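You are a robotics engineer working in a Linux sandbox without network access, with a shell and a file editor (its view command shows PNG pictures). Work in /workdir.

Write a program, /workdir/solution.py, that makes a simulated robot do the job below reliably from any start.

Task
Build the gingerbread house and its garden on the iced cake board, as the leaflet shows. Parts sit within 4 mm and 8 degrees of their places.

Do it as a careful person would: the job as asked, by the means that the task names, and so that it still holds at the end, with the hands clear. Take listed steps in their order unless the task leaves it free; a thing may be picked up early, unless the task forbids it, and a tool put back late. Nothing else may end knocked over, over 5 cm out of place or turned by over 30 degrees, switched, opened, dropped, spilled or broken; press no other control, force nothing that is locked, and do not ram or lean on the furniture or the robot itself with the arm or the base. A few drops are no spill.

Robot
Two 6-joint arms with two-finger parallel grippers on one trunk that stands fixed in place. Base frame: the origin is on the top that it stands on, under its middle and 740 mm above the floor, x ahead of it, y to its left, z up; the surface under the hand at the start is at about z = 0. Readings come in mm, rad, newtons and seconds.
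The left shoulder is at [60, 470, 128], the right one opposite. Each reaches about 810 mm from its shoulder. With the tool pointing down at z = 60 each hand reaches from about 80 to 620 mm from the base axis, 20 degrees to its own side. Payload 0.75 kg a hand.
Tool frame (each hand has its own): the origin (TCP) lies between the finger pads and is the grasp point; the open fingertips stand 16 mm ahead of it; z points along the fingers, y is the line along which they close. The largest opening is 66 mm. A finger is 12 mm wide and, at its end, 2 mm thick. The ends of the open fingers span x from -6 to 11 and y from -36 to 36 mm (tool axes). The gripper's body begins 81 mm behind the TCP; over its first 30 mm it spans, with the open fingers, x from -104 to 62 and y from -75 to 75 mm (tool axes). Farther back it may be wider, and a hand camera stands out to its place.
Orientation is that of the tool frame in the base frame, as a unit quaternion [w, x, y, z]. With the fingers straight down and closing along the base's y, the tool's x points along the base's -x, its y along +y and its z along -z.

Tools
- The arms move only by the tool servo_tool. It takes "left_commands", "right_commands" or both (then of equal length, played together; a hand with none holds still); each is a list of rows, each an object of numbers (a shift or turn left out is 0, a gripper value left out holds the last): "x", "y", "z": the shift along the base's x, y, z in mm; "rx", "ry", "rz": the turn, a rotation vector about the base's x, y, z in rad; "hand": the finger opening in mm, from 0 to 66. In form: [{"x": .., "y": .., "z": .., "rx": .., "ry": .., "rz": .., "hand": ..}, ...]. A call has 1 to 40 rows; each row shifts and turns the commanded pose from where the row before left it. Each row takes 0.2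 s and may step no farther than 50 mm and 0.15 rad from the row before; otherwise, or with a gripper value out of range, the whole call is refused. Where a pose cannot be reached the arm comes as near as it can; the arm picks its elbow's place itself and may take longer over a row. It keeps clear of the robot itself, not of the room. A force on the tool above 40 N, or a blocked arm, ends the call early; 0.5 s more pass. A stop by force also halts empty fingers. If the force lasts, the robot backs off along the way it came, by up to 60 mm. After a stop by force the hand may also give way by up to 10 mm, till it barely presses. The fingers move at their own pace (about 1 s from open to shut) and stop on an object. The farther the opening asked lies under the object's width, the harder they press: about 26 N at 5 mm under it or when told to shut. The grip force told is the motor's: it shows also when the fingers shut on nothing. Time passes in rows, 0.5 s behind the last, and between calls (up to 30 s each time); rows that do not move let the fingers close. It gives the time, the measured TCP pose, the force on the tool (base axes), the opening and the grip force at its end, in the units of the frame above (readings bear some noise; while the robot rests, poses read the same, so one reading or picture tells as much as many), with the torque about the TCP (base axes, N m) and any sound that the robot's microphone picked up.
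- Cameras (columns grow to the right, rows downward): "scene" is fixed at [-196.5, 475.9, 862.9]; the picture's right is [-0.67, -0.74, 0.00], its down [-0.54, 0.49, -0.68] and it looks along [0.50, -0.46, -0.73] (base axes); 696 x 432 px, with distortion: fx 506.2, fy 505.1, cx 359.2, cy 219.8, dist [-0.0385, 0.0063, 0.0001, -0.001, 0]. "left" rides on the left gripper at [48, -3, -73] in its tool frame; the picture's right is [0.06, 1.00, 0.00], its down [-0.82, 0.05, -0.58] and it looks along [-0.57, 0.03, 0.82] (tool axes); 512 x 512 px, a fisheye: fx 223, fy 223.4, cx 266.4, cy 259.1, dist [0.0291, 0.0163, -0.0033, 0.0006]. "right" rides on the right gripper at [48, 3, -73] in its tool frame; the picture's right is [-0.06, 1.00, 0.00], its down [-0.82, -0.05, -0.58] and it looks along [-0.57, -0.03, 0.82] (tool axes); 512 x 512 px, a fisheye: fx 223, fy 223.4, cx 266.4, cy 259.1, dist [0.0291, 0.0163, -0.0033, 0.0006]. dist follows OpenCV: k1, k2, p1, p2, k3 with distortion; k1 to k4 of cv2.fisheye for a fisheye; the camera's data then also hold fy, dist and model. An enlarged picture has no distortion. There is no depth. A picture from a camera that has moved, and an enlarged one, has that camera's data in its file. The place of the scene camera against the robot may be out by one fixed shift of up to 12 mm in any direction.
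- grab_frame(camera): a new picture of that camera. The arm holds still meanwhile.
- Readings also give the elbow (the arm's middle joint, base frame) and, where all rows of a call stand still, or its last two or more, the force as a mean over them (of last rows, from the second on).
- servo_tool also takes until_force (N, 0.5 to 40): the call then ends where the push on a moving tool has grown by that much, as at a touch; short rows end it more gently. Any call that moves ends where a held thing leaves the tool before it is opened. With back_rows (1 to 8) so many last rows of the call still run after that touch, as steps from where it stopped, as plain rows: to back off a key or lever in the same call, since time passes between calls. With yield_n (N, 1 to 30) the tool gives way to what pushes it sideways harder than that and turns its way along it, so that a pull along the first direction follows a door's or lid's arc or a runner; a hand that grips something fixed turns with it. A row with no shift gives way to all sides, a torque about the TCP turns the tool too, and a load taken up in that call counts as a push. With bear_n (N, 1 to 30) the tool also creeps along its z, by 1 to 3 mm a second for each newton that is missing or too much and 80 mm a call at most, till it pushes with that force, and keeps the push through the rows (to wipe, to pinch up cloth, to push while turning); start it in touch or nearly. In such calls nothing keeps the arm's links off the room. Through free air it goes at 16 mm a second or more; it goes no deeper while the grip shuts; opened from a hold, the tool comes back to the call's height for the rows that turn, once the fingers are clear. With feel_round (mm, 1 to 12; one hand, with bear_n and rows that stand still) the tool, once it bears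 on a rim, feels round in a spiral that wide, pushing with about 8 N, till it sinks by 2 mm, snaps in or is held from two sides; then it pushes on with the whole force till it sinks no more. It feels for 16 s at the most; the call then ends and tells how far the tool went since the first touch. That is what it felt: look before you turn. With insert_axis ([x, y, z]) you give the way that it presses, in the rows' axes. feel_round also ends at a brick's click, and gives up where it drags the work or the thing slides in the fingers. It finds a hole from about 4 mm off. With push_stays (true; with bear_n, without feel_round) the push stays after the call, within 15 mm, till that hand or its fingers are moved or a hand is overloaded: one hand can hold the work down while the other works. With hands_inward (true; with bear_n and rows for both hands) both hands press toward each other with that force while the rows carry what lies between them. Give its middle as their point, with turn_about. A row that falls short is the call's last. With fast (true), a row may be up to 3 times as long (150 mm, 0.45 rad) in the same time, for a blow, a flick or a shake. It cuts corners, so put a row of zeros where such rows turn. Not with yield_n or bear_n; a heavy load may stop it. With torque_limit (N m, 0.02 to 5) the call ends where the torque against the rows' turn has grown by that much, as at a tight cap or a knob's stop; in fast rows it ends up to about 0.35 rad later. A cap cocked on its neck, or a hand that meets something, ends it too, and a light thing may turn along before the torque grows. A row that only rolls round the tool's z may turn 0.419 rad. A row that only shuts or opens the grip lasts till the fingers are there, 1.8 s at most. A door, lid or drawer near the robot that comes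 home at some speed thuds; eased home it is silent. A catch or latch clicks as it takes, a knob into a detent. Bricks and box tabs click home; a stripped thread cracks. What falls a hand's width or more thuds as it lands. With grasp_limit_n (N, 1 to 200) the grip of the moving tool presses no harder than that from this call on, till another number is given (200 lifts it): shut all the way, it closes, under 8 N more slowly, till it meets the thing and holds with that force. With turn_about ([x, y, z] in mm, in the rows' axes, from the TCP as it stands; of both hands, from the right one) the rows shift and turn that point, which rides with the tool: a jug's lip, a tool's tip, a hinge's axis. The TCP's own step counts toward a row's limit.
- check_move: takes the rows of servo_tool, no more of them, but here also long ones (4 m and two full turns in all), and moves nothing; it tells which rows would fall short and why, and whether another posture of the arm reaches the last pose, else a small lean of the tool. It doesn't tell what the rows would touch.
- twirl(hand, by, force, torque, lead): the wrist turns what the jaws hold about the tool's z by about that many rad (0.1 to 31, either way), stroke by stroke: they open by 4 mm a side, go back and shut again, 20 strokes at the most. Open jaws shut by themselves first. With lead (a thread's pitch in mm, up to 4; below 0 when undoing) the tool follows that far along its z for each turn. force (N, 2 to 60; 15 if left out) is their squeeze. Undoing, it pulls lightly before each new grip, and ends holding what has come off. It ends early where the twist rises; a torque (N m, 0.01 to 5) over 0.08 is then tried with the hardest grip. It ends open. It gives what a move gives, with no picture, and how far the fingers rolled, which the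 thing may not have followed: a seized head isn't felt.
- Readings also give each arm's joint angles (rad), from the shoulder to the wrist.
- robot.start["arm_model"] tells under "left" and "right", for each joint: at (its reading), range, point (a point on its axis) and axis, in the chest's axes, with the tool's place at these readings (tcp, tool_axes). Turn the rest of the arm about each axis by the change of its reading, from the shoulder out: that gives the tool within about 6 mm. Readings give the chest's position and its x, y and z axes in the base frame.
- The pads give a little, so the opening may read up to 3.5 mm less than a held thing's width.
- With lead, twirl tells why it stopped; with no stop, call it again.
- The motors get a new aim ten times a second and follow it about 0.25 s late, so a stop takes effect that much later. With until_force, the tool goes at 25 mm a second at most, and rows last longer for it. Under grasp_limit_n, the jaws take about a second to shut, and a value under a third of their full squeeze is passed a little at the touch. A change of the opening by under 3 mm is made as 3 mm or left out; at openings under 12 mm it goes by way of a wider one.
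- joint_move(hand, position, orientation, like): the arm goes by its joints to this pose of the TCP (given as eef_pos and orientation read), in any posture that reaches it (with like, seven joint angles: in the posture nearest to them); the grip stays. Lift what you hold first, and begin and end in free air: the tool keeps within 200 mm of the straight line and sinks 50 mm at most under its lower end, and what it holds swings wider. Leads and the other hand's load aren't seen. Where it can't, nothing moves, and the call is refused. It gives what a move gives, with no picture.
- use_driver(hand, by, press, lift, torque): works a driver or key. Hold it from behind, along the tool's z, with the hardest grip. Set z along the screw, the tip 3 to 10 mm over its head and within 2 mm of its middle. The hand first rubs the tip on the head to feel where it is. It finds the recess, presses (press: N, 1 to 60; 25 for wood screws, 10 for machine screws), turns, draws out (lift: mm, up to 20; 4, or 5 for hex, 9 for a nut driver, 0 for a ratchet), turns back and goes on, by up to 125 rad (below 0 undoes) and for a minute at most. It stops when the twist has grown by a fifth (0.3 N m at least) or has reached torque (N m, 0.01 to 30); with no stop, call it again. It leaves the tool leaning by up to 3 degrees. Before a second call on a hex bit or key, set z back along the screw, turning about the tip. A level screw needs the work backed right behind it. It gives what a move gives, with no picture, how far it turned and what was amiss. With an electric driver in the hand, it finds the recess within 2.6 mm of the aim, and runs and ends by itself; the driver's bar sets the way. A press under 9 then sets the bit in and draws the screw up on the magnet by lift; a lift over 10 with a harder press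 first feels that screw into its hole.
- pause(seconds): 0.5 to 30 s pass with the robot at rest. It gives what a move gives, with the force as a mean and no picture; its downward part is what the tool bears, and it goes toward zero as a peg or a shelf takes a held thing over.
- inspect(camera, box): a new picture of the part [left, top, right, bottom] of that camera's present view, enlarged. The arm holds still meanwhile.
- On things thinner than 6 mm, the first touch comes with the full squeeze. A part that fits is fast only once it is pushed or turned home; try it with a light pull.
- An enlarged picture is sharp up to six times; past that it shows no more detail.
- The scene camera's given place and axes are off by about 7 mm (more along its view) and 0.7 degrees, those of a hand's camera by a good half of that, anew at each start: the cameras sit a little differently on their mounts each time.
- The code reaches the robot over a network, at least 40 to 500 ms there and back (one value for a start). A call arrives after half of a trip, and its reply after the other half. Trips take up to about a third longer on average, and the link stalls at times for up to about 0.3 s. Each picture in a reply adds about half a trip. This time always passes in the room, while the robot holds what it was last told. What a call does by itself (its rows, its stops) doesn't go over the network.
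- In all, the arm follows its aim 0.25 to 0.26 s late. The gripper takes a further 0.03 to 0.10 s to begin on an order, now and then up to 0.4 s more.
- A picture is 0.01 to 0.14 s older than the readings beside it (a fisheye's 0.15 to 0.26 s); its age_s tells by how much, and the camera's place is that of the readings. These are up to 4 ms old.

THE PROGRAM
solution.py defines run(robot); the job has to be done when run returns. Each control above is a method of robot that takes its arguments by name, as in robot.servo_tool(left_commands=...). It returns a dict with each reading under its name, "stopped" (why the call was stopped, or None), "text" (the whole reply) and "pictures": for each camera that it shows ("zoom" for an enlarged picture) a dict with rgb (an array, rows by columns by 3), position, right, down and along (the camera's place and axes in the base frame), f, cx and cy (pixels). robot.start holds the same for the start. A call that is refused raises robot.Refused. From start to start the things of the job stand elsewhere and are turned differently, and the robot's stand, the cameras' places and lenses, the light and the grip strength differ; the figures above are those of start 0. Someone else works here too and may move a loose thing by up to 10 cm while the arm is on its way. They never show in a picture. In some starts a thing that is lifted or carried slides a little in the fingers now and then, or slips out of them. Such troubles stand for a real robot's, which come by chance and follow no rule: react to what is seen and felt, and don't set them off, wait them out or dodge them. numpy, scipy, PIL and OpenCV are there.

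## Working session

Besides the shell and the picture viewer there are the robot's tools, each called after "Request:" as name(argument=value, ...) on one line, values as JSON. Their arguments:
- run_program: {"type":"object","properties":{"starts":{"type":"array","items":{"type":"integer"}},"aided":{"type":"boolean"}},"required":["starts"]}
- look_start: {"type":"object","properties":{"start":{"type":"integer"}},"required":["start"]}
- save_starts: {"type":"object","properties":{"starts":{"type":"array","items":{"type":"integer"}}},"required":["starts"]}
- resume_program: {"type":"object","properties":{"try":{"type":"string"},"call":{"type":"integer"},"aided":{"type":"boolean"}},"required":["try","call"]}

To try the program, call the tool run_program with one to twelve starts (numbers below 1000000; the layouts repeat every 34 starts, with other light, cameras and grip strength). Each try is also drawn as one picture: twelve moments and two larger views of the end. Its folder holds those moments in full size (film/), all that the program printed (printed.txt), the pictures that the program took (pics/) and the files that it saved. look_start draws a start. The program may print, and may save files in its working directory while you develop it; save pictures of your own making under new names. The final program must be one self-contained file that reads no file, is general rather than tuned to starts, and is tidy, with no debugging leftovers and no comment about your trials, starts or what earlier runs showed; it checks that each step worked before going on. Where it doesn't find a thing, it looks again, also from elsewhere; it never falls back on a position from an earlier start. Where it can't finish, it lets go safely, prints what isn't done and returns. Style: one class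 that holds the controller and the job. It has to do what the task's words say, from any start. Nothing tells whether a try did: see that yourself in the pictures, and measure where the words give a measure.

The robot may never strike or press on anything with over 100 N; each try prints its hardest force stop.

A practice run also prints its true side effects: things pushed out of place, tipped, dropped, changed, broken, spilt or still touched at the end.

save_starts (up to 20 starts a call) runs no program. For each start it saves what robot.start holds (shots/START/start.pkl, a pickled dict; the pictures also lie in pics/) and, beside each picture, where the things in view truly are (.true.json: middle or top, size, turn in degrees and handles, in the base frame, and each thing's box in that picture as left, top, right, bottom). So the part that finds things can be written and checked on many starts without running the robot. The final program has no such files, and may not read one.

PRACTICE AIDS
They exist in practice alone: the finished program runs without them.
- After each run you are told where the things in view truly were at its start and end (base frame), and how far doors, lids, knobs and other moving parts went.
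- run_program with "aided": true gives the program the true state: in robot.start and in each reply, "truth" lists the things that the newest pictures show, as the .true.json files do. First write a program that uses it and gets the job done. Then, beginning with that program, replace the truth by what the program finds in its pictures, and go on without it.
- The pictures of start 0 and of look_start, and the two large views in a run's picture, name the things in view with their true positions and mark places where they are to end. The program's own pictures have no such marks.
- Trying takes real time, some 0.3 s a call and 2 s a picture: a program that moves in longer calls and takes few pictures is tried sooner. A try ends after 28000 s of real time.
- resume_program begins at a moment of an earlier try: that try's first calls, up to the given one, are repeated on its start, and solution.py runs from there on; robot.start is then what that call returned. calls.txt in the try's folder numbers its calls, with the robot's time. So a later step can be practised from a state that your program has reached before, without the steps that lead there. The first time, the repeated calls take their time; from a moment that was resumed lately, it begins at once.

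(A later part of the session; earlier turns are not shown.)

```bash
cd /workdir && cat src/geo.py src/vision.py
```

```text
import numpy as np
import cv2
from types import SimpleNamespace as Record
from scipy.linalg import block_diag
from scipy.sparse.csgraph import dijkstra
from scipy.spatial import ConvexHull
from scipy.spatial.distance import cdist
from scipy.spatial.transform import Rotation


# ---------------------------------------------------------------- poses

def unit(v):
    v = np.asarray(v, float)
    return v / np.maximum(np.linalg.norm(v, axis=-1, keepdims=True), 1e-12)


def turn(vector):
    """Rotation matrix of a rotation vector."""
    return cv2.Rodrigues(np.asarray(vector, float).reshape(3, 1))[0]


def turn_vector(matrix):
    return Rotation.from_matrix(matrix[:3, :3]).as_rotvec()


def pose(x=0.0, y=0.0, z=0.0, yaw=0.0, pitch=0.0, roll=0.0):
    """A shift in mm and turns in degrees about z, then the new y, then the new x."""
    T = np.eye(4)
    T[:3, :3] = Rotation.from_euler('ZYX', [yaw, pitch, roll], degrees=True).as_matrix()
    T[:3, 3] = x, y, z
    return T


def frame(position, axes):
    T = np.eye(4)
    T[:3, :3], T[:3, 3] = axes, position
    return T


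def inverse(T):
    return frame(-T[:3, :3].T @ T[:3, 3], T[:3, :3].T)


def carry(T, points):
    return np.asarray(points, float) @ T[:3, :3].T + T[:3, 3]


def nudged(T, step):
    """T shifted by step[:3] and turned about its origin by step[3:], both in the outer axes."""
    return frame(T[:3, 3] + step[:3], turn(step[3:]) @ T[:3, :3])


def gap(A, B):
    """The step that nudges A to B."""
    return np.r_[B[:3, 3] - A[:3, 3], turn_vector(B[:3, :3] @ A[:3, :3].T)]


def heading(T):
    return np.degrees(np.arctan2(T[1, 0], T[0, 0]))


def spread(*values):
    """Standard deviations of a pose: three in mm and three in degrees (or one of each)."""
    values = np.repeat(values, 6 // len(values)).astype(float)
    return np.r_[values[:3], np.radians(values[3:])]


# ---------------------------------------------------------------- solids

def solid(*groups):
    """A rigid body from groups of (colour, list of point sets); each point set spans a convex piece."""
    pieces, edges = [], []
    for colour, clouds in groups:
        for cloud in clouds:
            cloud = np.asarray(cloud, float)
            hull = ConvexHull(cloud)
            planes = hull.equations[np.unique(hull.equations.round(4) + 0.0, axis=0, return_index=True)[1]]
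            middle = (cloud.min(0) + cloud.max(0)) / 2
            for face, corners in enumerate(hull.simplices):
                for k, other in enumerate(hull.neighbors[face]):
                    a, b = hull.equations[face, :3], hull.equations[other, :3]
                    if other > face and a @ b < 0.9999:
                        edges.append((*cloud[np.delete(corners, k)], a, b, [len(pieces)] * 3))
            pieces.append((planes, middle, np.linalg.norm(cloud - middle, axis=1).max(), colour, cloud))
    planes = np.tile([0.0, 0.0, 0.0, -1.0], (len(pieces), max(len(p[0]) for p in pieces), 1))
    for k, piece in enumerate(pieces):
        planes[k, :len(piece[0])] = piece[0]
    edges = np.array(edges)
    dots = [np.linspace(a, b, int(min(np.linalg.norm(b - a) / 4, 40)) + 2) for a, b in edges[:, :2]]
    clouds = [p[4] for p in pieces]
    lows, highs = np.array([c.min(0) for c in clouds]), np.array([c.max(0) for c in clouds])
    return Record(planes=planes, middles=np.array([p[1] for p in pieces]), radii=np.array([p[2] for p in pieces]),
                  colours=np.array([p[3] for p in pieces]), clouds=clouds, corners=np.vstack(clouds),
                  edges=edges[:, :4], owners=edges[:, 4, 0].astype(int), lows=lows, highs=highs,
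                  dots=np.unique(np.vstack(dots).round(1), axis=0), middle=(lows.min(0) + highs.max(0)) / 2,
                  half=(highs.max(0) - lows.min(0)) / 2)


def squashed(body, share, axis, point):
    """A body that is pressed to a share of its size along an axis, about a point."""
    return solid(*[(colour, [cloud - (1 - share) * np.outer((cloud - point) @ axis, axis)])
                   for colour, cloud in zip(body.colours, body.clouds)])


def placed(body, T):
    return Record(body=body, T=T)


def plate(outline, thickness, y=0.0):
    """A convex outline in x and z, made thick along y."""
    return np.array([(x, y + side * thickness / 2, z) for x, z in outline for side in (-1, 1)], float)


def block(xs, ys, zs):
    return np.array([(x, y, z) for x in xs for y in ys for z in zs], float)


def lathe(rings, x=0.0, y=0.0, sides=20):
    """A round piece about the z axis from (radius, height) pairs."""
    angles = np.arange(sides) * 2 * np.pi / sides
    return np.array([(x + r * np.cos(a), y + r * np.sin(a), z) for r, z in rings for a in angles])


def mirrored(clouds):
    return [np.asarray(cloud, float) * [side, 1, 1] for cloud in clouds for side in (1, -1)]


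def cast(body, T, origin, rays):
    """Distance along each unit ray to the body at pose T (inf where it misses), and the piece that it meets."""
    start, rays = (origin - T[:3, 3]) @ T[:3, :3], rays @ T[:3, :3]
    offsets = body.middles - start
    along = rays @ offsets.T
    ray, piece = np.nonzero(((offsets ** 2).sum(1) - along ** 2 < body.radii ** 2) & (along > -body.radii))
    depth, met = np.full(len(rays), np.inf), np.zeros(len(rays), int)
    if len(ray):
        height = (body.planes[:, :, :3] @ start + body.planes[:, :, 3])[piece]
        rate = np.einsum('npk,nk->np', body.planes[piece, :, :3], rays[ray])
        rate[rate == 0] = 1e-12
        crossing = -height / rate
        enter = np.where(rate < 0, crossing, 0.0).max(1).clip(0)
        hit = np.nonzero(enter < np.where(rate > 0, crossing, np.inf).min(1))[0]
        hit = hit[np.argsort(-enter[hit])]
        depth[ray[hit]], met[ray[hit]] = enter[hit], piece[hit]
    return depth, met


def distances(body, points, limit):
    """About how far points in the body's frame lie outside of it, up to limit; below zero within it."""
    result = np.full(len(points), float(limit))
    near = np.nonzero((np.abs(points - body.middle) < body.half + limit).all(1))[0]
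    boxes = np.maximum(body.lows - points[near, None], points[near, None] - body.highs).max(-1)
    point, piece = np.nonzero(boxes < limit)
    heights = np.einsum('npk,nk->np', body.planes[piece, :, :3], points[near[point]]) + body.planes[piece, :, 3]
    np.minimum.at(result, near[point], np.maximum(heights.max(1), boxes[point, piece]))
    return result


def clearance(group, others, limit=12.0, floor=0.0):
    """The least distance between two groups of things, up to limit; the search ends below floor."""
    for a in group:
        back = inverse(a.T)
        for b in others:
            T = back @ b.T
            apart, spans = carry(T, b.body.middle) - a.body.middle, np.abs(T[:3, :3])
            if (np.abs(apart) < a.body.half + spans @ b.body.half + limit).all() and \
                    (np.abs(apart @ T[:3, :3]) < b.body.half + a.body.half @ spans + limit).all():
                limit = distances(a.body, carry(T, b.body.dots), limit).min()
                if limit >= floor:
                    limit = distances(b.body, carry(inverse(T), a.body.dots), limit).min()
                if limit < floor:
                    return limit
    return limit


def rim(body, T, eye, step):
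    """Points on the outlines of the body's pieces as seen from eye; step is their spacing as an angle.

    Gives the points, the outward directions (both in the body's frame) and their pieces."""
    eye = (eye - T[:3, 3]) @ T[:3, :3]
    a, b, first, second = body.edges.transpose(1, 0, 2)
    sight = unit((a + b) / 2 - eye)
    on = np.nonzero((first * sight).sum(1) * (second * sight).sum(1) < 0)[0]
    size = np.linalg.norm(np.cross(unit(a[on] - eye), unit(b[on] - eye)), axis=1) / step
    counts = np.floor(size + (on * 0.618) % 1).astype(int)
    edge = np.repeat(on, counts)
    share = (np.arange(len(edge)) - np.repeat(np.cumsum(counts) - counts, counts) + 0.5) / np.repeat(counts, counts)
    points = a[edge] + share[:, None] * (b - a)[edge]
    out = unit(np.cross((b - a)[edge], points - eye))
    out *= np.sign((out * (first + second)[edge]).sum(1))[:, None]
    return points, out, body.owners[edge]


# ---------------------------------------------------------------- cameras

def project(view, points):
    """Pixels of points that are given in the camera's frame."""
    x, y, z = np.moveaxis(points, -1, 0)
    k = view.dist
    if view.model == 'fisheye':
        r = np.maximum(np.hypot(x, y), 1e-9)
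        t = np.arctan2(r, z)
        t2 = np.minimum(t * t, 2.5)
        scale = t * (1 + t2 * (k[0] + t2 * (k[1] + t2 * (k[2] + t2 * k[3])))) / r
        x, y = x * scale, y * scale
    else:
        z = np.maximum(z, 1e-3)
        x, y = x / z, y / z
        if view.model == 'radial':
            r2 = np.minimum(x * x + y * y, 2.0)
            scale = 1 + r2 * (k[0] + r2 * (k[1] + r2 * k[4]))
            x, y = (x * scale + 2 * k[2] * x * y + k[3] * (r2 + 2 * x * x),
                    y * scale + 2 * k[3] * x * y + k[2] * (r2 + 2 * y * y))
    return np.stack([view.f * x + view.cx, view.fy * y + view.cy], -1)


def unproject(view, pixels):
    """Unit rays of pixels, in the camera's frame."""
    pixels = np.asarray(pixels, float).reshape(-1, 1, 2)
    K = np.array([[view.f, 0, view.cx], [0, view.fy, view.cy], [0, 0, 1]])
    undo = cv2.fisheye.undistortPoints if view.model == 'fisheye' else cv2.undistortPoints
    return unit(np.c_[undo(pixels, K, view.dist)[:, 0], np.ones(len(pixels))])


def sample(image, pixels):
    """The image's values at pixels, interpolated; NaN outside of it."""
    flat = np.clip(pixels, -9, 9999).reshape(-1, 2).astype(np.float32)
    count = len(flat)
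    flat = np.vstack([flat, np.zeros((1024 - count % 1024, 2), np.float32)]).reshape(-1, 1024, 2)
    values = cv2.remap(image, flat, None, cv2.INTER_LINEAR, borderMode=cv2.BORDER_CONSTANT, borderValue=(np.nan,) * 4)
    return values.reshape((-1,) + image.shape[2:])[:count].reshape(pixels.shape[:-1] + image.shape[2:])
from geo import *

# ---------------------------------------------------------------- pictures

BLUE, WHITE, GINGER, COCOA, GREEN, RED, YELLOW, STRIPED, BLACK, WOOD, OTHER = range(11)


def as_view(picture, tint=(1.0, 1.0, 1.0)):
    """A picture with its camera's lens and its pose as it was read, with the colour cast taken out."""
    axes = np.stack([picture['right'], picture['down'], picture['along']], 1)
    u, _, v = np.linalg.svd(axes)
    model = picture.get('model', 'pinhole')
    return Record(raw=np.asarray(picture['rgb']), rgb=np.asarray(picture['rgb'], np.float32) / np.float32(tint),
                  read=frame(picture['position'], u @ v), model=model, f=float(picture['f']),
                  fy=float(picture.get('fy', picture['f'])), cx=picture['cx'] - 0.5, cy=picture['cy'] - 0.5,
                  dist=np.array(picture.get('dist', [0.0] * 5), float), masks={})


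def white_of(pixels):
    """The colour cast and brightness of a camera, from pixels of which the bright grey ones show white things."""
    pixels = np.asarray(pixels, float).reshape(-1, 3)
    pale = pixels[(pixels.min(1) > 90) & (pixels.max(1) < 1.3 * pixels.min(1))]
    unclipped = pale[pale.max(1) < 252]
    if len(unclipped) < 20:
        return np.ones(3)
    cast_of_light = np.median(unclipped / unclipped[:, 1:2], axis=0)
    return cast_of_light * np.percentile(pale[:, 1], 70) / 215


def ramp(values, low, high):
    return np.clip((values - low) / (high - low), 0, 1)


def likeness(view, colour):
    """How much each pixel looks like one of the kit's colours, from 0 to 1."""
    if colour not in view.masks:
        r, g, b = np.moveaxis(cv2.GaussianBlur(view.rgb, (0, 0), 0.8) + 6, -1, 0)
        warm, deep, top = np.log(r / g), np.log(g / b), np.maximum(r, g)
        view.masks[colour] = {
            BLUE: lambda: ramp(-warm - deep, 0.09, 0.22) * ramp(b, 35, 50),
            WHITE: lambda: ramp(np.abs(warm + deep), 0.36, 0.2) * ramp(np.abs(warm), 0.2, 0.1) * ramp(g, 70, 100),
            GINGER: lambda: ramp(warm, 0.33, 0.48) * ramp(deep, 0.05, 0.2),
            COCOA: lambda: ramp(warm, 0.14, 0.28) * ramp(top, 150, 115) * ramp(warm - deep, -0.08, 0.06),
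            GREEN: lambda: ramp(-warm, 0.03, 0.2) * ramp(deep, 0.1, 0.25),
            RED: lambda: ramp(warm - 1.5 * deep.clip(0), 0.3, 0.6) * ramp(r, 50, 70),
            YELLOW: lambda: ramp(deep - warm, 0.33, 0.6) * ramp(np.abs(warm - 0.25), 0.25, 0.15),
            STRIPED: lambda: ramp(deep, 0.24, 0.12) * ramp(top, 50, 70),
            BLACK: lambda: ramp(top, 85, 60) * ramp(np.abs(warm), 0.22, 0.14) * ramp(np.abs(deep), 0.3, 0.2),
            WOOD: lambda: ramp(deep, 0.12, 0.24) * ramp(warm, -0.05, 0.03) * ramp(warm, 0.45, 0.33),
        }[colour]().astype(np.float32)
    return view.masks[colour]


def first_met(things, origin, rays):
    """Depth, colour and thing's number of what each ray meets first."""
    depth, colour, which = np.full(len(rays), np.inf), np.full(len(rays), OTHER), np.full(len(rays), -1)
    for k, thing in enumerate(things):
        d, piece = cast(thing.body, thing.T, origin, rays)
        nearer = d < depth
        depth[nearer], colour[nearer], which[nearer] = d[nearer], thing.body.colours[piece[nearer]], k
    return depth, colour, which


def white_in(view, thing, things):
    """The camera's white, from the pixels that show a thing's white pieces."""
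    pixels = block(np.arange(40, 470, 4), np.arange(40, 470, 4), [0])[:, :2]
    _, colour, which = first_met(things, view.T[:3, 3], unproject(view, pixels) @ view.T[:3, :3].T)
    own = (colour == WHITE) & np.array([each is thing for each in things])[which]
    return white_of(view.raw[pixels[own, 1].astype(int), pixels[own, 0].astype(int)])


def outline(view, thing, things, spacing=4.0, margin=2.5):
    """Points on the visible outline of a thing, with their outward directions and the colours on both sides."""
    eye = view.T[:3, 3]
    points, out, piece = rim(thing.body, thing.T, eye, spacing / view.f)
    world = carry(thing.T, points)
    local = carry(inverse(view.T), world)
    pixels = project(view, local)
    reach = np.linalg.norm(local, axis=1)
    height, width = view.rgb.shape[:2]
    keep = (local[:, 2] > 0.4 * reach) & (pixels > 3).all(1) & (pixels < [width - 4, height - 4]).all(1)
    keep &= thing.body.colours[piece] != OTHER
    points, out, piece, world, reach = points[keep], out[keep], piece[keep], world[keep], reach[keep]
    aside = out @ thing.T[:3, :3].T * (reach / view.f)[:, None]
    rays = unit(np.vstack([world, world - margin * aside, world + 0.3 * aside, world + margin * aside]) - eye)
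    depth, colour, which = (a.reshape(4, -1) for a in first_met(things, eye, rays))
    own = thing.body.colours[piece]
    keep = (depth[0] > reach - 0.6) & (colour[1] == own) & (colour[2] == colour[3])
    keep &= depth[2:].min(0) > reach * (1 - 3 * margin / view.f) - 2
    keep &= (colour[2] != own) | (depth[2] > reach + 6)
    return Record(view=view, thing=thing, points=points[keep], out=out[keep], inside=own[keep], outside=colour[2][keep])


def in_picture(line):
    """Pixels and outward normals of an outline's points."""
    view = line.view
    T = inverse(view.T) @ line.thing.T
    local = carry(T, line.points)
    pixels = project(view, local)
    along = project(view, local + 0.1 * unit(np.cross(local, line.out @ T[:3, :3].T))) - pixels
    normals = unit(along[:, ::-1] * [1, -1])
    outward = project(view, local + 0.1 * line.out @ T[:3, :3].T) - pixels
    return pixels, normals * np.sign((normals * outward).sum(1))[:, None]


def find_edges(line, reach):
    """Looks along each outline point's normal, up to reach pixels, for the edge of its colour."""
    view, half = line.view, 3
    pixels, normals = in_picture(line)
    count = len(pixels)
    steps = np.arange(-reach - 2 * half, reach + 2 * half + 1)
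    path = pixels[:, None] + steps[:, None] * normals[:, None]
    across = 1.2 * (normals[:, ::-1] * [1, -1])[:, None]
    rgb = sum(sample(view.rgb, path + k * across) for k in (-1, 0, 1)) / 3
    like = np.zeros(path.shape[:2], np.float32)
    for colour in np.unique(line.inside):
        like[line.inside == colour] = sample(likeness(view, colour), path[line.inside == colour])
    dark = sample(likeness(view, BLACK), path)

    def sides(values):
        inner = sum(values[:, half - k:values.shape[1] - half - k] for k in range(1, half + 1)) / half
        return inner, sum(values[:, half + k:values.shape[1] - half + k] for k in range(1, half + 1)) / half

    inner, outer = sides(like)
    mix = rgb - 0.6 * rgb.mean(-1, keepdims=True)
    before, after = sides(mix)
    contrast = np.linalg.norm(before - after, axis=-1)
    same = (line.inside == line.outside)[:, None]
    score = np.where(same, np.minimum(inner, outer) * ramp(contrast, 2, 14), inner - outer)
    score = np.nan_to_num(score * np.where((line.outside == BLACK)[:, None], 1, 1 - sides(dark)[1]))[:, half:-half]
    offsets = steps[2 * half:-2 * half]
    best = np.argmax(score * np.exp(-0.5 * (offsets / (reach + 1.0)) ** 2), axis=1)
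    rows = np.arange(count)
    way = unit((before - after)[rows, best + half])
    slope = np.nan_to_num(-np.gradient((mix * way[:, None]).sum(-1), axis=1)).clip(0)
    slope = cv2.GaussianBlur(slope, (5, 1), 0.9) if count else slope
    near = best[:, None] + 2 * half + np.arange(-2, 3)
    peak = near[rows, np.argmax(slope[rows[:, None], near], axis=1)]
    left, middle, right = (slope[rows, peak + k] for k in (-1, 0, 1))
    bend = 2 * middle - left - right
    line.found = (score[rows, best] > 0.35) & (middle >= left) & (middle >= right) & (bend > 1e-3)
    line.offsets = steps[peak] + 0.5 * (right - left) / np.maximum(bend, 1e-3)
    line.targets, line.normals = pixels + line.offsets[:, None] * normals, normals
    return line


def pixel_rates(view, world):
    """How the pixels of points move as the points move along the outer axes."""
    local = carry(inverse(view.T), world)
    return np.stack([project(view, local + 0.05 * axis) - project(view, local - 0.05 * axis)
                     for axis in view.T[:3, :3]], -1) / 0.1


def stencil(view, thing, things, widths=(2, 5, 9), limit=400):
    """Points just within and just around a thing's outline, with the colour that they have or lack."""
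    line = outline(view, thing, things, spacing=3.0)
    keep = line.inside != line.outside
    eye, world = view.T[:3, 3], carry(thing.T, line.points[keep])
    aside = line.out[keep] @ thing.T[:3, :3].T * np.linalg.norm(world - eye, axis=1)[:, None] / view.f
    steps = np.r_[widths, np.negative(widths)]
    points = (world + steps[:, None, None] * aside).reshape(-1, 3)
    colours, within = np.tile(line.inside[keep], len(steps)), np.repeat(steps < 0, len(world))
    met = first_met(things, eye, unit(points - eye))[1]
    chosen = np.nonzero((met == colours) == within)[0]
    chosen = np.random.default_rng(0).permutation(chosen)[:limit]
    within = within[chosen]
    weights = np.where(within, 1 / max(within.sum(), 8), -1 / max((~within).sum(), 8))
    return Record(view=view, points=points[chosen], colours=colours[chosen], weights=weights)


def agreement(marks, moved=None):
    """How well a stencil fits its picture, up to 1; moved holds its points for many poses."""
    pixels = project(marks.view, carry(inverse(marks.view.T), marks.points if moved is None else moved))
    total = np.zeros(pixels.shape[:-2])
    for colour in np.unique(marks.colours):
        own = marks.colours == colour
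        total += np.nan_to_num(sample(likeness(marks.view, colour), pixels[..., own, :])) @ marks.weights[own]
    return total
```

```bash
cd /workdir && cat src/arm.py src/world.py src/kit.py
```

```text
from geo import *

# ---------------------------------------------------------------- the arms

SIDE = {'left': -1, 'right': 1}
UPPER_ARM, FOREARM, HAND = (59.55, 300.0), 300.0, 200.0
TOOL_AXES = np.array([[0.0, 0, 1], [0, 1, 0], [-1, 0, 0]])
DOWN = pose(pitch=180)
JOINT_LOW, JOINT_HIGH = np.array([[-30, -50, 30, -150, 12, -170], [110, 66, 150, 150, 121, 170]])


def links(hand, q):
    """The frames of the six joints and of the tool at the joint angles q."""
    s, (waist, shoulder, elbow, twist, wrist, roll) = SIDE[hand], q
    steps = [((60, -470 * s, 128), (0, 0, s * waist)), ((0, 0, 0), (0, shoulder, 0)),
             ((UPPER_ARM[0], 0, UPPER_ARM[1]), (0, elbow - np.pi / 2, 0)), ((FOREARM, 0, 0), (s * twist, 0, 0)),
             ((0, 0, 0), (0, wrist, 0)), ((0, 0, 0), (s * roll, 0, 0))]
    frames = [np.eye(4)]
    for shift, vector in steps:
        frames.append(frames[-1] @ frame(shift, turn(vector)))
    return frames[1:] + [frames[-1] @ frame((HAND, 0, 0), TOOL_AXES)]


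def forward(hand, q):
    return links(hand, q)[-1]


def jacobian(hand, q):
    """How the tool shifts and turns with each joint."""
    frames, s = links(hand, q), SIDE[hand]
    axes = np.array([sign * T[:3, k] for T, k, sign in zip(frames, (2, 1, 1, 0, 1, 0), (s, 1, 1, s, 1, s))])
    return np.c_[np.cross(axes, frames[-1][:3, 3] - np.array([T[:3, 3] for T in frames[:6]])), axes].T


def backward(hand, T):
    """The joint angles, elbow up, that give the tool's poses T; beyond its reach the arm is stretched out."""
    s, upper = SIDE[hand], np.hypot(*UPPER_ARM)
    x, y, z = np.moveaxis(T[..., :3, 3] - HAND * T[..., :3, 2] - [60, -470 * s, 128], -1, 0)
    span, lean = np.sqrt(x * x + y * y + z * z), np.arctan2(*UPPER_ARM)
    at_shoulder = np.arccos(np.clip((upper ** 2 + span ** 2 - FOREARM ** 2) / (2 * upper * span), -1, 1))
    bend = np.arccos(np.clip((span ** 2 - upper ** 2 - FOREARM ** 2) / (2 * upper * FOREARM), -1, 1))
    waist, shoulder, elbow = np.arctan2(y, x), np.arctan2(np.hypot(x, y), z) - at_shoulder - lean, bend + lean
    forearm = Rotation.from_euler('ZY', np.stack([waist, shoulder + elbow - np.pi / 2], -1).reshape(-1, 2))
    M = forearm.inv().as_matrix().reshape(T.shape[:-2] + (3, 3)) @ T[..., :3, :3] @ TOOL_AXES.T
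    return np.stack([s * waist, shoulder, elbow, s * np.arctan2(M[..., 1, 0], -M[..., 2, 0]),
                     np.arccos(np.clip(M[..., 0, 0], -1, 1)), s * np.arctan2(M[..., 0, 1], M[..., 0, 2])], -1)


def leeway(q):
    """How many degrees postures keep from the joints' limits, and from swinging the elbow out beyond the table."""
    waist, shoulder = q[..., 0], q[..., 1]
    room = 90 + (300 * np.sin(shoulder) - 25) * np.sin(waist) - 40 * np.abs(np.cos(waist))
    degrees = np.degrees(q)
    return np.minimum(np.minimum(degrees - JOINT_LOW, JOINT_HIGH - degrees).min(-1), room / 4)


def loads(hand, q):
    """About how hard gravity turns each joint, in N m."""
    frames, s = links(hand, q), SIDE[hand]
    masses = np.array([0.8, 0.4, 0.45, 0.12, 0.65])
    centres = np.array([carry(frames[k], p) for k, p in (
        (1, (20, 0, 210)), (2, (100, 0, 0)), (3, (250, 0, 0)), (4, (45, 0, 10)), (6, (-15, 0, -100)))])
    axes = [sign * T[:3, k] for T, k, sign in zip(frames, (2, 1, 1, 0, 1, 0), (s, 1, 1, s, 1, s))]
    return np.array([axes[j] @ np.cross(masses[max(j - 1, 0):] @ (centres[max(j - 1, 0):] - frames[j][:3, 3]),
                                        (0, 0, -9.81e-3)) for j in range(6)])


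def error_shares(hand, q):
    """How the joints' true angles differ from their readings: by fixed offsets, and by giving under load."""
    return np.c_[np.eye(6), np.diag(loads(hand, q) - [0, 7, 5, 0, 0, 0])[:, 1:5]]
from vision import *
from arm import *

# ---------------------------------------------------------------- what the robot believes
# Arms, cameras and things form a tree of frames. One Kalman filter holds the errors of all of them.


def add_node(belief, parent, local, sigma=None, **more):
    """A new frame at local on its parent; with sigma, its pose is among the unknowns."""
    item = Record(parent=parent, local=local, slot=None, **more)
    if sigma is not None:
        item.slot = slice(len(belief.P), len(belief.P) + len(sigma))
        belief.P = block_diag(belief.P, np.diag(sigma ** 2))
    belief.nodes.append(item)
    settle(belief)
    return item


def about(rates, lever):
    """Shifts and turns of a rigid body, taken at a point that lies lever away."""
    return np.vstack([rates[:3] + np.cross(rates[3:].T, lever).T, rates[3:]])


def settle(belief):
    """Works out each frame's pose T, and the rates at which it moves with the unknowns."""
    def depth(item):
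        return 0 if item.parent is None else 1 + depth(item.parent)

    for item in sorted(belief.nodes, key=depth):
        item.rates = np.zeros((6, len(belief.P)))
        if hasattr(item, 'q'):
            shares = error_shares(item.hand, item.q)
            q = item.q + shares @ item.local
            item.T, item.rates[:, item.slot] = forward(item.hand, q), jacobian(item.hand, q) @ shares
            continue
        base = np.eye(4) if item.parent is None else item.parent.T
        item.T = base @ item.local
        if item.parent is not None:
            item.rates = about(item.parent.rates, item.T[:3, 3] - base[:3, 3])
        if item.slot is not None:
            item.rates[:3, item.slot][:, :3] = item.rates[3:, item.slot][:, 3:] = base[:3, :3]
    for view in belief.views:
        view.T = view.camera.T


def shift(belief, step):
    for item in belief.nodes:
        if item.slot is not None:
            item.local = item.local + step[item.slot] if hasattr(item, 'q') else nudged(item.local, step[item.slot])
    settle(belief)


def loosen(belief, item, sigma, axes=np.eye(3), keep=1.0, pivot=(0, 0, 0)):
    """Adds doubt about a frame's pose along the given axes of its parent, with turns about pivot on the frame."""
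    belief.P[item.slot] *= keep
    belief.P[:, item.slot] *= keep
    root = about(np.kron(np.eye(2), axes) * sigma, -item.local[:3, :3] @ pivot)
    belief.P[item.slot, item.slot] += root @ root.T


def reparent(belief, item, parent):
    """Hangs a frame on another parent, where it is; the doubt about it goes along."""
    base = np.eye(4) if parent is None else parent.T
    own = item.rates - (0 if parent is None else about(parent.rates, item.T[:3, 3] - base[:3, 3]))
    change = np.eye(len(belief.P))
    change[item.slot] = np.kron(np.eye(2), base[:3, :3].T) @ own
    belief.P = change @ belief.P @ change.T
    item.parent, item.local = parent, inverse(base) @ item.T
    loosen(belief, item, spread(0.05, 0.05))
    settle(belief)


def relative_rates(view, thing, point):
    """How a thing moves against a camera with the unknowns, as a shift of point and a turn about it."""
    return about(thing.rates, point - thing.T[:3, 3]) - about(view.camera.rates, point - view.T[:3, 3])


def search(belief, pairs, tries=1200):
    """The likely change of the unknowns at which the outlines fit best, and that fit.

    Each of the pairs holds a view, a thing, and all the things that may hide it there."""
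    stencils = [(stencil(*pair, limit=max(120, 400 // len(pairs))), pair[1]) for pair in pairs]
    stencils = [(marks, thing, marks.points.mean(0)) for marks, thing in stencils if len(marks.points) > 12]
    if not stencils:
        return np.zeros(len(belief.P)), 0.0
    rates = [relative_rates(marks.view, thing, centre) for marks, thing, centre in stencils]
    motion = 0
    for (marks, _, centre), rate in zip(stencils, rates):
        moves = pixel_rates(marks.view, marks.points)
        J = np.concatenate([moves, np.cross((marks.points - centre)[:, None], moves)], -1).reshape(-1, 6)
        motion = motion + rate.T @ (J.T @ J) @ rate / len(marks.points) / len(stencils)
    root = np.linalg.cholesky(belief.P + 1e-12 * np.eye(len(belief.P)))
    sizes, ways = np.linalg.eigh(root.T @ motion @ root)
    sizes, ways = sizes[-6:].clip(0), root @ ways[:, -6:]
    rng = np.random.default_rng(1)
    pool = np.vstack([np.zeros(6), rng.normal(size=(int(np.clip(sizes.sum() * 6, 100, tries)), 6)) * 1.2])
    for pixels in (6.0, 4.0, 2.5, 1.5, 1.0, 0.7):
        fit = 0
        for (marks, _, centre), rate in zip(stencils, rates):
            steps = pool @ (rate @ ways).T
            turns = Rotation.from_rotvec(steps[:, 3:]).as_matrix().transpose(0, 2, 1)
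            fit = fit + agreement(marks, (marks.points - centre) @ turns + (centre + steps[:, :3])[:, None])
        order = np.argsort(0.003 * (pool ** 2).sum(1) - fit / len(stencils))
        best, quality = pool[order[0]], fit[order[0]] / len(stencils)
        elite = pool[order[:int(6 * pixels) + 4]]
        scatter = 0.7 * rng.normal(size=(200, 6)) / np.sqrt(2 + sizes / pixels ** 2)
        pool = np.vstack([elite, elite[rng.integers(len(elite), size=200)] + scatter])
    return ways @ best, float(quality)


def misses(line):
    """For the edges found on an outline: how they move as the thing shifts and turns, how far off they lie, and their noise."""
    view, normals = line.view, line.normals[line.found]
    points = carry(line.thing.T, line.points[line.found])
    local = carry(inverse(view.T), points)
    pull = np.einsum('nk,nkj->nj', normals, pixel_rates(view, points))
    return (np.c_[pull, np.cross(points - line.thing.T[:3, 3], pull)],
            ((line.targets[line.found] - project(view, local)) * normals).sum(1),
            0.6 ** 2 + (0.25 * view.f / np.linalg.norm(local, axis=1)) ** 2)


def evidence(belief, lines, scale, power):
    """The normal equations of the edges found, with those that lie far off weighed down."""
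    H, g = np.zeros_like(belief.P), np.zeros(len(belief.P))
    for line in lines:
        if line.found.any():
            J, miss, noise = misses(line)
            weight = 1 / (1 + miss ** 2 / (scale ** 2 + noise / 3)) ** power / (noise + scale ** 2)
            rate = relative_rates(line.view, line.thing, line.thing.T[:3, 3])
            H += rate.T @ (J.T @ (J * weight[:, None])) @ rate
            g += rate.T @ (J.T @ (weight * miss))
    return H, g


def widening(line, axis, sigma):
    """By what share a thing looks wider along an axis of its own than its outline, if it may also lie a little otherwise."""
    if line.found.sum() < 20:
        return 0.0
    J, miss, noise = misses(line)
    J = np.c_[J * spread(1, 1), sigma * (J[:, :3] @ line.thing.T[:3, :3] @ axis) * (line.points[line.found] @ axis)]
    step = np.zeros(7)
    for scale in (9, 4, 2, 1, 0, 0):
        weight = 1 / (noise + scale + 2 * (miss - J @ step) ** 2)
        step = np.linalg.solve(J.T @ (J * weight[:, None]) + np.eye(7), J.T @ (weight * miss))
    return sigma * step[6]


def refine(belief, pairs, moved):
    """Fits the unknowns, which have been moved from their prior, to the pairs' edges; gives the outlines."""
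    for reach, scale, power in ((6, 2.5, 1), (4, 1.5, 1), (3, 0.8, 2), (2, 0.5, 2)):
        lines = [find_edges(outline(*pair), reach) for pair in pairs]
        for _ in range(3):
            H, g = evidence(belief, lines, scale, power)
            after = np.linalg.solve(np.eye(len(g)) + belief.P @ H, belief.P)
            step = after @ (g + H @ moved) - moved
            shift(belief, step)
            moved = moved + step
    belief.P = (after + after.T) / 2
    return lines


def pinned(view, **more):
    """A picture that is taken to lie just where it now is believed to."""
    return Record(**{**vars(view), 'camera': Record(rates=np.zeros((6, 6))), **more})


def on_trial(body, T, sigma):
    """A belief of its own about one thing, to try a pose or a shape in pinned pictures; gives both."""
    trial = Record(P=np.zeros((0, 0)), nodes=[], views=[])
    return trial, add_node(trial, None, T, sigma, body=body)
from vision import *
from arm import *

# ---------------------------------------------------------------- the gripper

PINCH = np.array([3.2, 0.0, 10.0])
FINGERS = [solid((BLACK, [np.r_[block((-1.8, 8.2), (-0.1, 1.6), [15]), block((-18.3, 17), (4.5, 21.6), [-30])] * flip]),
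                 (OTHER, [np.r_[block((-18, 17), (5, 21), [-29]), block((-30, 31), (3, 27), (-41, -54)),
                                block((-21, 21), (4, 26), [-75])] * flip])) for flip in ([1, 1, 1], [1, -1, 1])]
PALM = solid((OTHER, [block((-24, 24), (-75, 75), (-75, -102)), block((24, 60), (-13, 13), (-72, -100)),
                      block((-104, -30), (-26, 26), (-91, -140)), block((-38, 38), (-38, 38), (-102, -240))]))
FOREARM_BODY = solid((OTHER, [block((-40, 300), (-42, 42), (-38, 38))]))
ROOM = placed(solid((OTHER, [block((-200, 700), (-700, 700), (-40, 0)), lathe([(62, 0), (62, 45), (35, 700)], sides=8),
                             plate([(470, 0), (700, 0), (700, 420)], 800, -50),
                             block((-200, 700), (-640, -578), (0, 700))])), np.eye(4))

# ---------------------------------------------------------------- the kit, in mm
# A biscuit's frame lies in the middle of its foot, with x along it and z up. A roof's frame lies under it.

THICK, ICING, TRAY = 6.65, 14.0, 10.0


def biscuits(*outlines):
    return [plate(outline, THICK) for outline in outlines]


def oblong(left, right, low, high):
    return [(left, low), (right, low), (right, high), (left, high)]


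def gable_body(doorway):
    sides = biscuits(oblong(36, 44, 0, 30.2), [(44, 0), (58, 0), (58, 50), (50.9, 57.1), (44, 64)],
                     [(50.9, 57.1), (58.7, 63.5), (64.3, 57.7), (58, 50)])
    sides += biscuits(oblong(13, 36, 0, doorway)) if doorway else []
    middle = biscuits([(-36, doorway), (36, doorway), (36, 72), (0, 108), (-36, 72)])
    pane = plate(oblong(-9.5, 9.5, 57, 77) if doorway else oblong(-15, 15, 31, 62), THICK + 0.1)
    return solid((GINGER, mirrored(sides) + middle), (OTHER, [pane]))


def notched(half, height, notch, depth, flare):
    """A slab with two notches in its foot, where it crosses the gables."""
    inner, outer = 40 - notch, 40 + notch
    ends = biscuits([(outer + flare[0], 0), (half, 0), (half, depth), (outer, depth), (outer, flare[1])])
    middle = [(side * x, z) for x, z in ((inner - flare[0], 0), (inner, flare[1]), (inner, depth)) for side in (1, -1)]
    return mirrored(ends) + biscuits(middle, oblong(-half, half, depth, height))


def tree_body(split):
    sides = biscuits([(4.2, 0), (26.7, 0), (14.6, 24.2), (4.2, 24.2)],
                     [(4.2, 24.2), (21.6, 24.2), (9.5, 47.2), (4.2, 47.2)])
    if split:
        sides += biscuits([(4.2, 47.2), (15.6, 47.2), (6.9, 61.6), (4.2, 61.6)])
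        return solid((GREEN, mirrored(sides) + biscuits(oblong(-4.2, 4.2, 0, 31.6))))
    top = biscuits(oblong(-4.2, 4.2, 32.7, 47.2), [(-15.6, 47.2), (15.6, 47.2), (0, 73)])
    return solid((GREEN, mirrored(sides) + top))


def cane_body():
    bend = [(11.1 * (1 - np.cos(np.radians(a))), 55.9 + 11.1 * np.sin(np.radians(a)), a) for a in range(0, 181, 30)]
    rings = [carry(pose(x, 0, z, pitch=a), lathe([(3.9, 0)], sides=12))
             for x, z, a in [(0, 0, 0)] + bend + [(22.2, 52.3, 0)]]
    return solid((STRIPED, [np.r_[a, b] for a, b in zip(rings, rings[1:])]))


def board_body():
    def rail(x, y, yaw, offset, length):
        profile = [(0, 0), (4.25, 0), (4.25, 11.35), (3.75, 11.7), (1.5, 11.7), (0, 9.5)]
        return carry(pose(x, y, ICING, yaw) @ pose(offset), plate(profile, length))

    def rails(x, y, yaw, length):
        return [rail(x, y, yaw + side, 4.23, length) for side in (90, -90)]

    def stops(x, y, yaw, offset):
        return [rail(x, y, yaw + side, offset, 8.8) for side in (0, 180)]

    blue = rails(0, 85, 0, 61) + stops(0, 85, 0, 59.2) + stops(0, 5, 0, 59.2)
    blue += rails(-21, -25, 90, 16.7) + stops(-21, -25, 90, 13.1) + [lathe([(9, ICING), (9, ICING + 16.1)], 92, -40)]
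    blue += mirrored(rails(24, 5, 0, 13) + rails(80, -98, 0, 46.9) + stops(80, -98, 0, 33.2)
                     + rails(102, 34.5, 90, 11.5) + rails(102, 65.5, 90, 11.5) + stops(102, 50, 90, 28.1)
                     + [lathe([(10.5, ICING), (10.5, ICING + 16.2)], 26, -98)])
    path = [lathe([(7.15, ICING - 1), (7.15, ICING + 0.5)], x, -26 - 19 * k)
            for k, x in enumerate((-0.85, 4.35, 8.9, 5.7, -0.2))]
    return solid((BLUE, blue), (COCOA, path), (WHITE, [block((-138, 138), (-118, 118), (0, 10.5)),
                                                       block((-134, 134), (-114, 114), (1, ICING))]))


def across(points, yaws, width, cost=0.0, pitch=0.0):
    """Lines along which the fingers may close: through points, along the y axis turned by each yaw."""
    return [(pose(*point, yaw) @ pose(roll=pitch), width, cost) for point in points for yaw in yaws]


def faces(body, step, to_biscuit=np.eye(4)):
    """Lines through a biscuit's faces, a little within its rim."""
    grid = block(np.arange(-9, 10) * step, [0], np.arange(1, 110, step))
    ring = carry(pose(roll=90), lathe([(1, 0)], sides=12))
    covered = [(distances(body, carry(to_biscuit, (grid[:, None] + radius * ring).reshape(-1, 3)), 1) < 0)
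               .reshape(len(grid), -1).mean(1) for radius in (2.0, 5.5, 16.0)]
    return [(to_biscuit @ pose(*point), 7.0, 4 * (1 - share))
            for point, core, share, wide in zip(grid, *covered) if core == 1 and share > 0.55 and wide < 1]


def rack(length):
    return solid((OTHER, [block((-length / 2, length / 2), (-8.5, 8.5), (-TRAY, 12))]))


def kind(body, lines, rests, holder=None, twin=True):
    """A sort of part: its body, where it can be pinched, how it can lie, and what holds it upright on a tray."""
    size = np.prod(body.highs - body.lows, axis=1)
    rests = [pose(z=-carry(T, body.corners)[:, 2].min()) @ T for T in rests]
    return Record(body=body, lines=lines, rests=rests, holder=holder, grasps=None, templates={},
                  centre=size @ body.middles / size.sum(), twins=[pose(), pose(yaw=180)] if twin else [pose()])


def make_kinds():
    flat = [pose(), pose(roll=90)]
    roof_frame = pose(0, -41.7, THICK / 2, roll=-90)
    window, doorway, pointed, split = gable_body(0), gable_body(47.8), tree_body(False), tree_body(True)
    wall = solid((GINGER, notched(57.8, 59.5, 4.23, 30.5, (2, 1.5))))
    slab = (GINGER, [carry(roof_frame, piece) for piece in notched(57.6, 83.4, 4.83, 13.9, (1.9, 3.7))])
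    roof = solid(slab, (RED, [lathe([(8.6, THICK), (8.6, 16.4), (6.55, 22.8)], sides=14)]))
    fence = solid((GINGER, biscuits(*[[(x, 0), (x + 16, 0), (x + 16, 25.5), (x + 8, 33.4), (x, 25.5)]
                                      for x in (-32, -16, 0, 16)])))
    arch = [(11.85 * np.cos(a), 31.2 + 12.15 * np.sin(a)) for a in np.linspace(0, np.pi, 9)]
    door = solid((COCOA, biscuits([(-11.85, 0), (11.85, 0)] + arch)))
    disc = lathe([(12.55, -3.4), (13.9, -2), (13.9, 2), (12.55, 3.4)], sides=24)
    lollipop = solid((YELLOW, [carry(pose(z=53.2, roll=90), disc)]), (WHITE, [lathe([(2.5, 0), (2.5, 40)], sides=10)]))
    chimney = solid((COCOA, mirrored([plate([(0, 13.2), (13.1, 0), (15.7, 0), (15.7, 34), (0, 34)], 21.6)])),
                    (WHITE, [block((-16.35, 16.35), (-11.35, 11.35), (34, 36.9))]))
    prongs = across([(51, 0, 38), (-51, 0, 38)], [90], 14, 3)
    boughs = across([(0, 0, 25)], [90], 43, 3) + across([(0, 0, 48)], [90], 31, 4)
    socket = solid((OTHER, [lathe([(10, -TRAY), (10, 16)], sides=12)]))
    round_about = range(0, 180, 30)
    return {
        'window gable': kind(window, faces(window, 7) + prongs, flat, rack(62)),
        'doorway gable': kind(doorway, faces(doorway, 7) + across([(35.5, 0, 24), (-35.5, 0, 24)], [90], 45, 3), flat, rack(62)),
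        'wall': kind(wall, faces(wall, 6.5) + across([(0, 0, 30)], [0], 60, 3, 90), flat, rack(62)),
        'door': kind(door, faces(door, 5) + across([(0, 0, 15), (0, 0, 28)], [90], 24, 2), flat, rack(17)),
        'roof': kind(roof, across([(0, 0, 14)], round_about, 17.4) + across([(0, 0, 16.5)], round_about, 17.4, 1) + [
            (T, width, cost + 3) for T, width, cost in faces(solid(slab), 12.5, roof_frame @ pose(z=6))],
            [pose(), pose(roll=158), pose(roll=202)], twin=False),
        'chimney': kind(chimney, across([(0, 0, 24)], [0], 22) + across([(0, 0, 24)], [90], 32, 0.5)
                        + across([(9, 0, 16), (-9, 0, 16)], [0], 22, 1), flat + [pose(pitch=90), pose(roll=180)]),
        'split-top tree': kind(split, faces(split, 4.5) + boughs, flat, rack(40)),
        'pointed tree': kind(pointed, faces(pointed, 4.5) + boughs, flat, rack(40)),
        'fence': kind(fence, faces(fence, 4) + across([(8, 0, 17), (-8, 0, 17)], [0], 34, 3, 90), flat, rack(47)),
        'lollipop': kind(lollipop, across([(0, 0, 53), (0, 0, 58)], [0], 7) + across([(0, 0, 53)], [90], 28, 2)
                         + across([(0, 0, 28)], round_about, 5, 2), [pose(), pose(roll=89)], socket),
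        'cane': kind(cane_body(), across([(3.3, 0, 63.7), (11.1, 0, 67), (0, 0, 55)], [0], 8)
                     + across([(0, 0, 30), (0, 0, 45)], round_about, 8, 1.5), flat + [pose(roll=-90)], socket, twin=False)}


def step(name, place, depth, lean=0.0):
    """A step of the leaflet: a part goes to a place on the board; it first touches depth before that.

    It comes from straight above, or from a way that leans by so many degrees toward the board's x."""
    return Record(name=name, place=place, depth=depth, up=pose(pitch=lean)[:3, 2])


LEAFLET = ([step('window gable', pose(0, 85, ICING), 11.7), step('doorway gable', pose(0, 5, ICING), 11.7)]
           + [step('wall', pose(x, 45, ICING, 90), 72.0) for x in (40, -40)]
           + [step('door', pose(-21, -25, ICING, 90), 11.7)]
           + [step('roof', pose(31.1 * s, 45, ICING + 77.1, 90 * s, roll=45), 14.2, -34 * s) for s in (1, -1)]
           + [step('chimney', pose(0, 67, ICING + 104.7), 8.0)]
           + [step('split-top tree', pose(x, 50, ICING, 90), 11.7) for x in (102, -102)]
           + [step('pointed tree', pose(x, 50, ICING), 61.8) for x in (102, -102)]
           + [step('fence', pose(x, -98, ICING), 11.7) for x in (80, -80)]
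           + [step('lollipop', pose(92, -40, ICING), 16.2)]
           + [step('cane', pose(26 * s, -98, ICING, 90 - 90 * s), 16.2) for s in (1, -1)])
```

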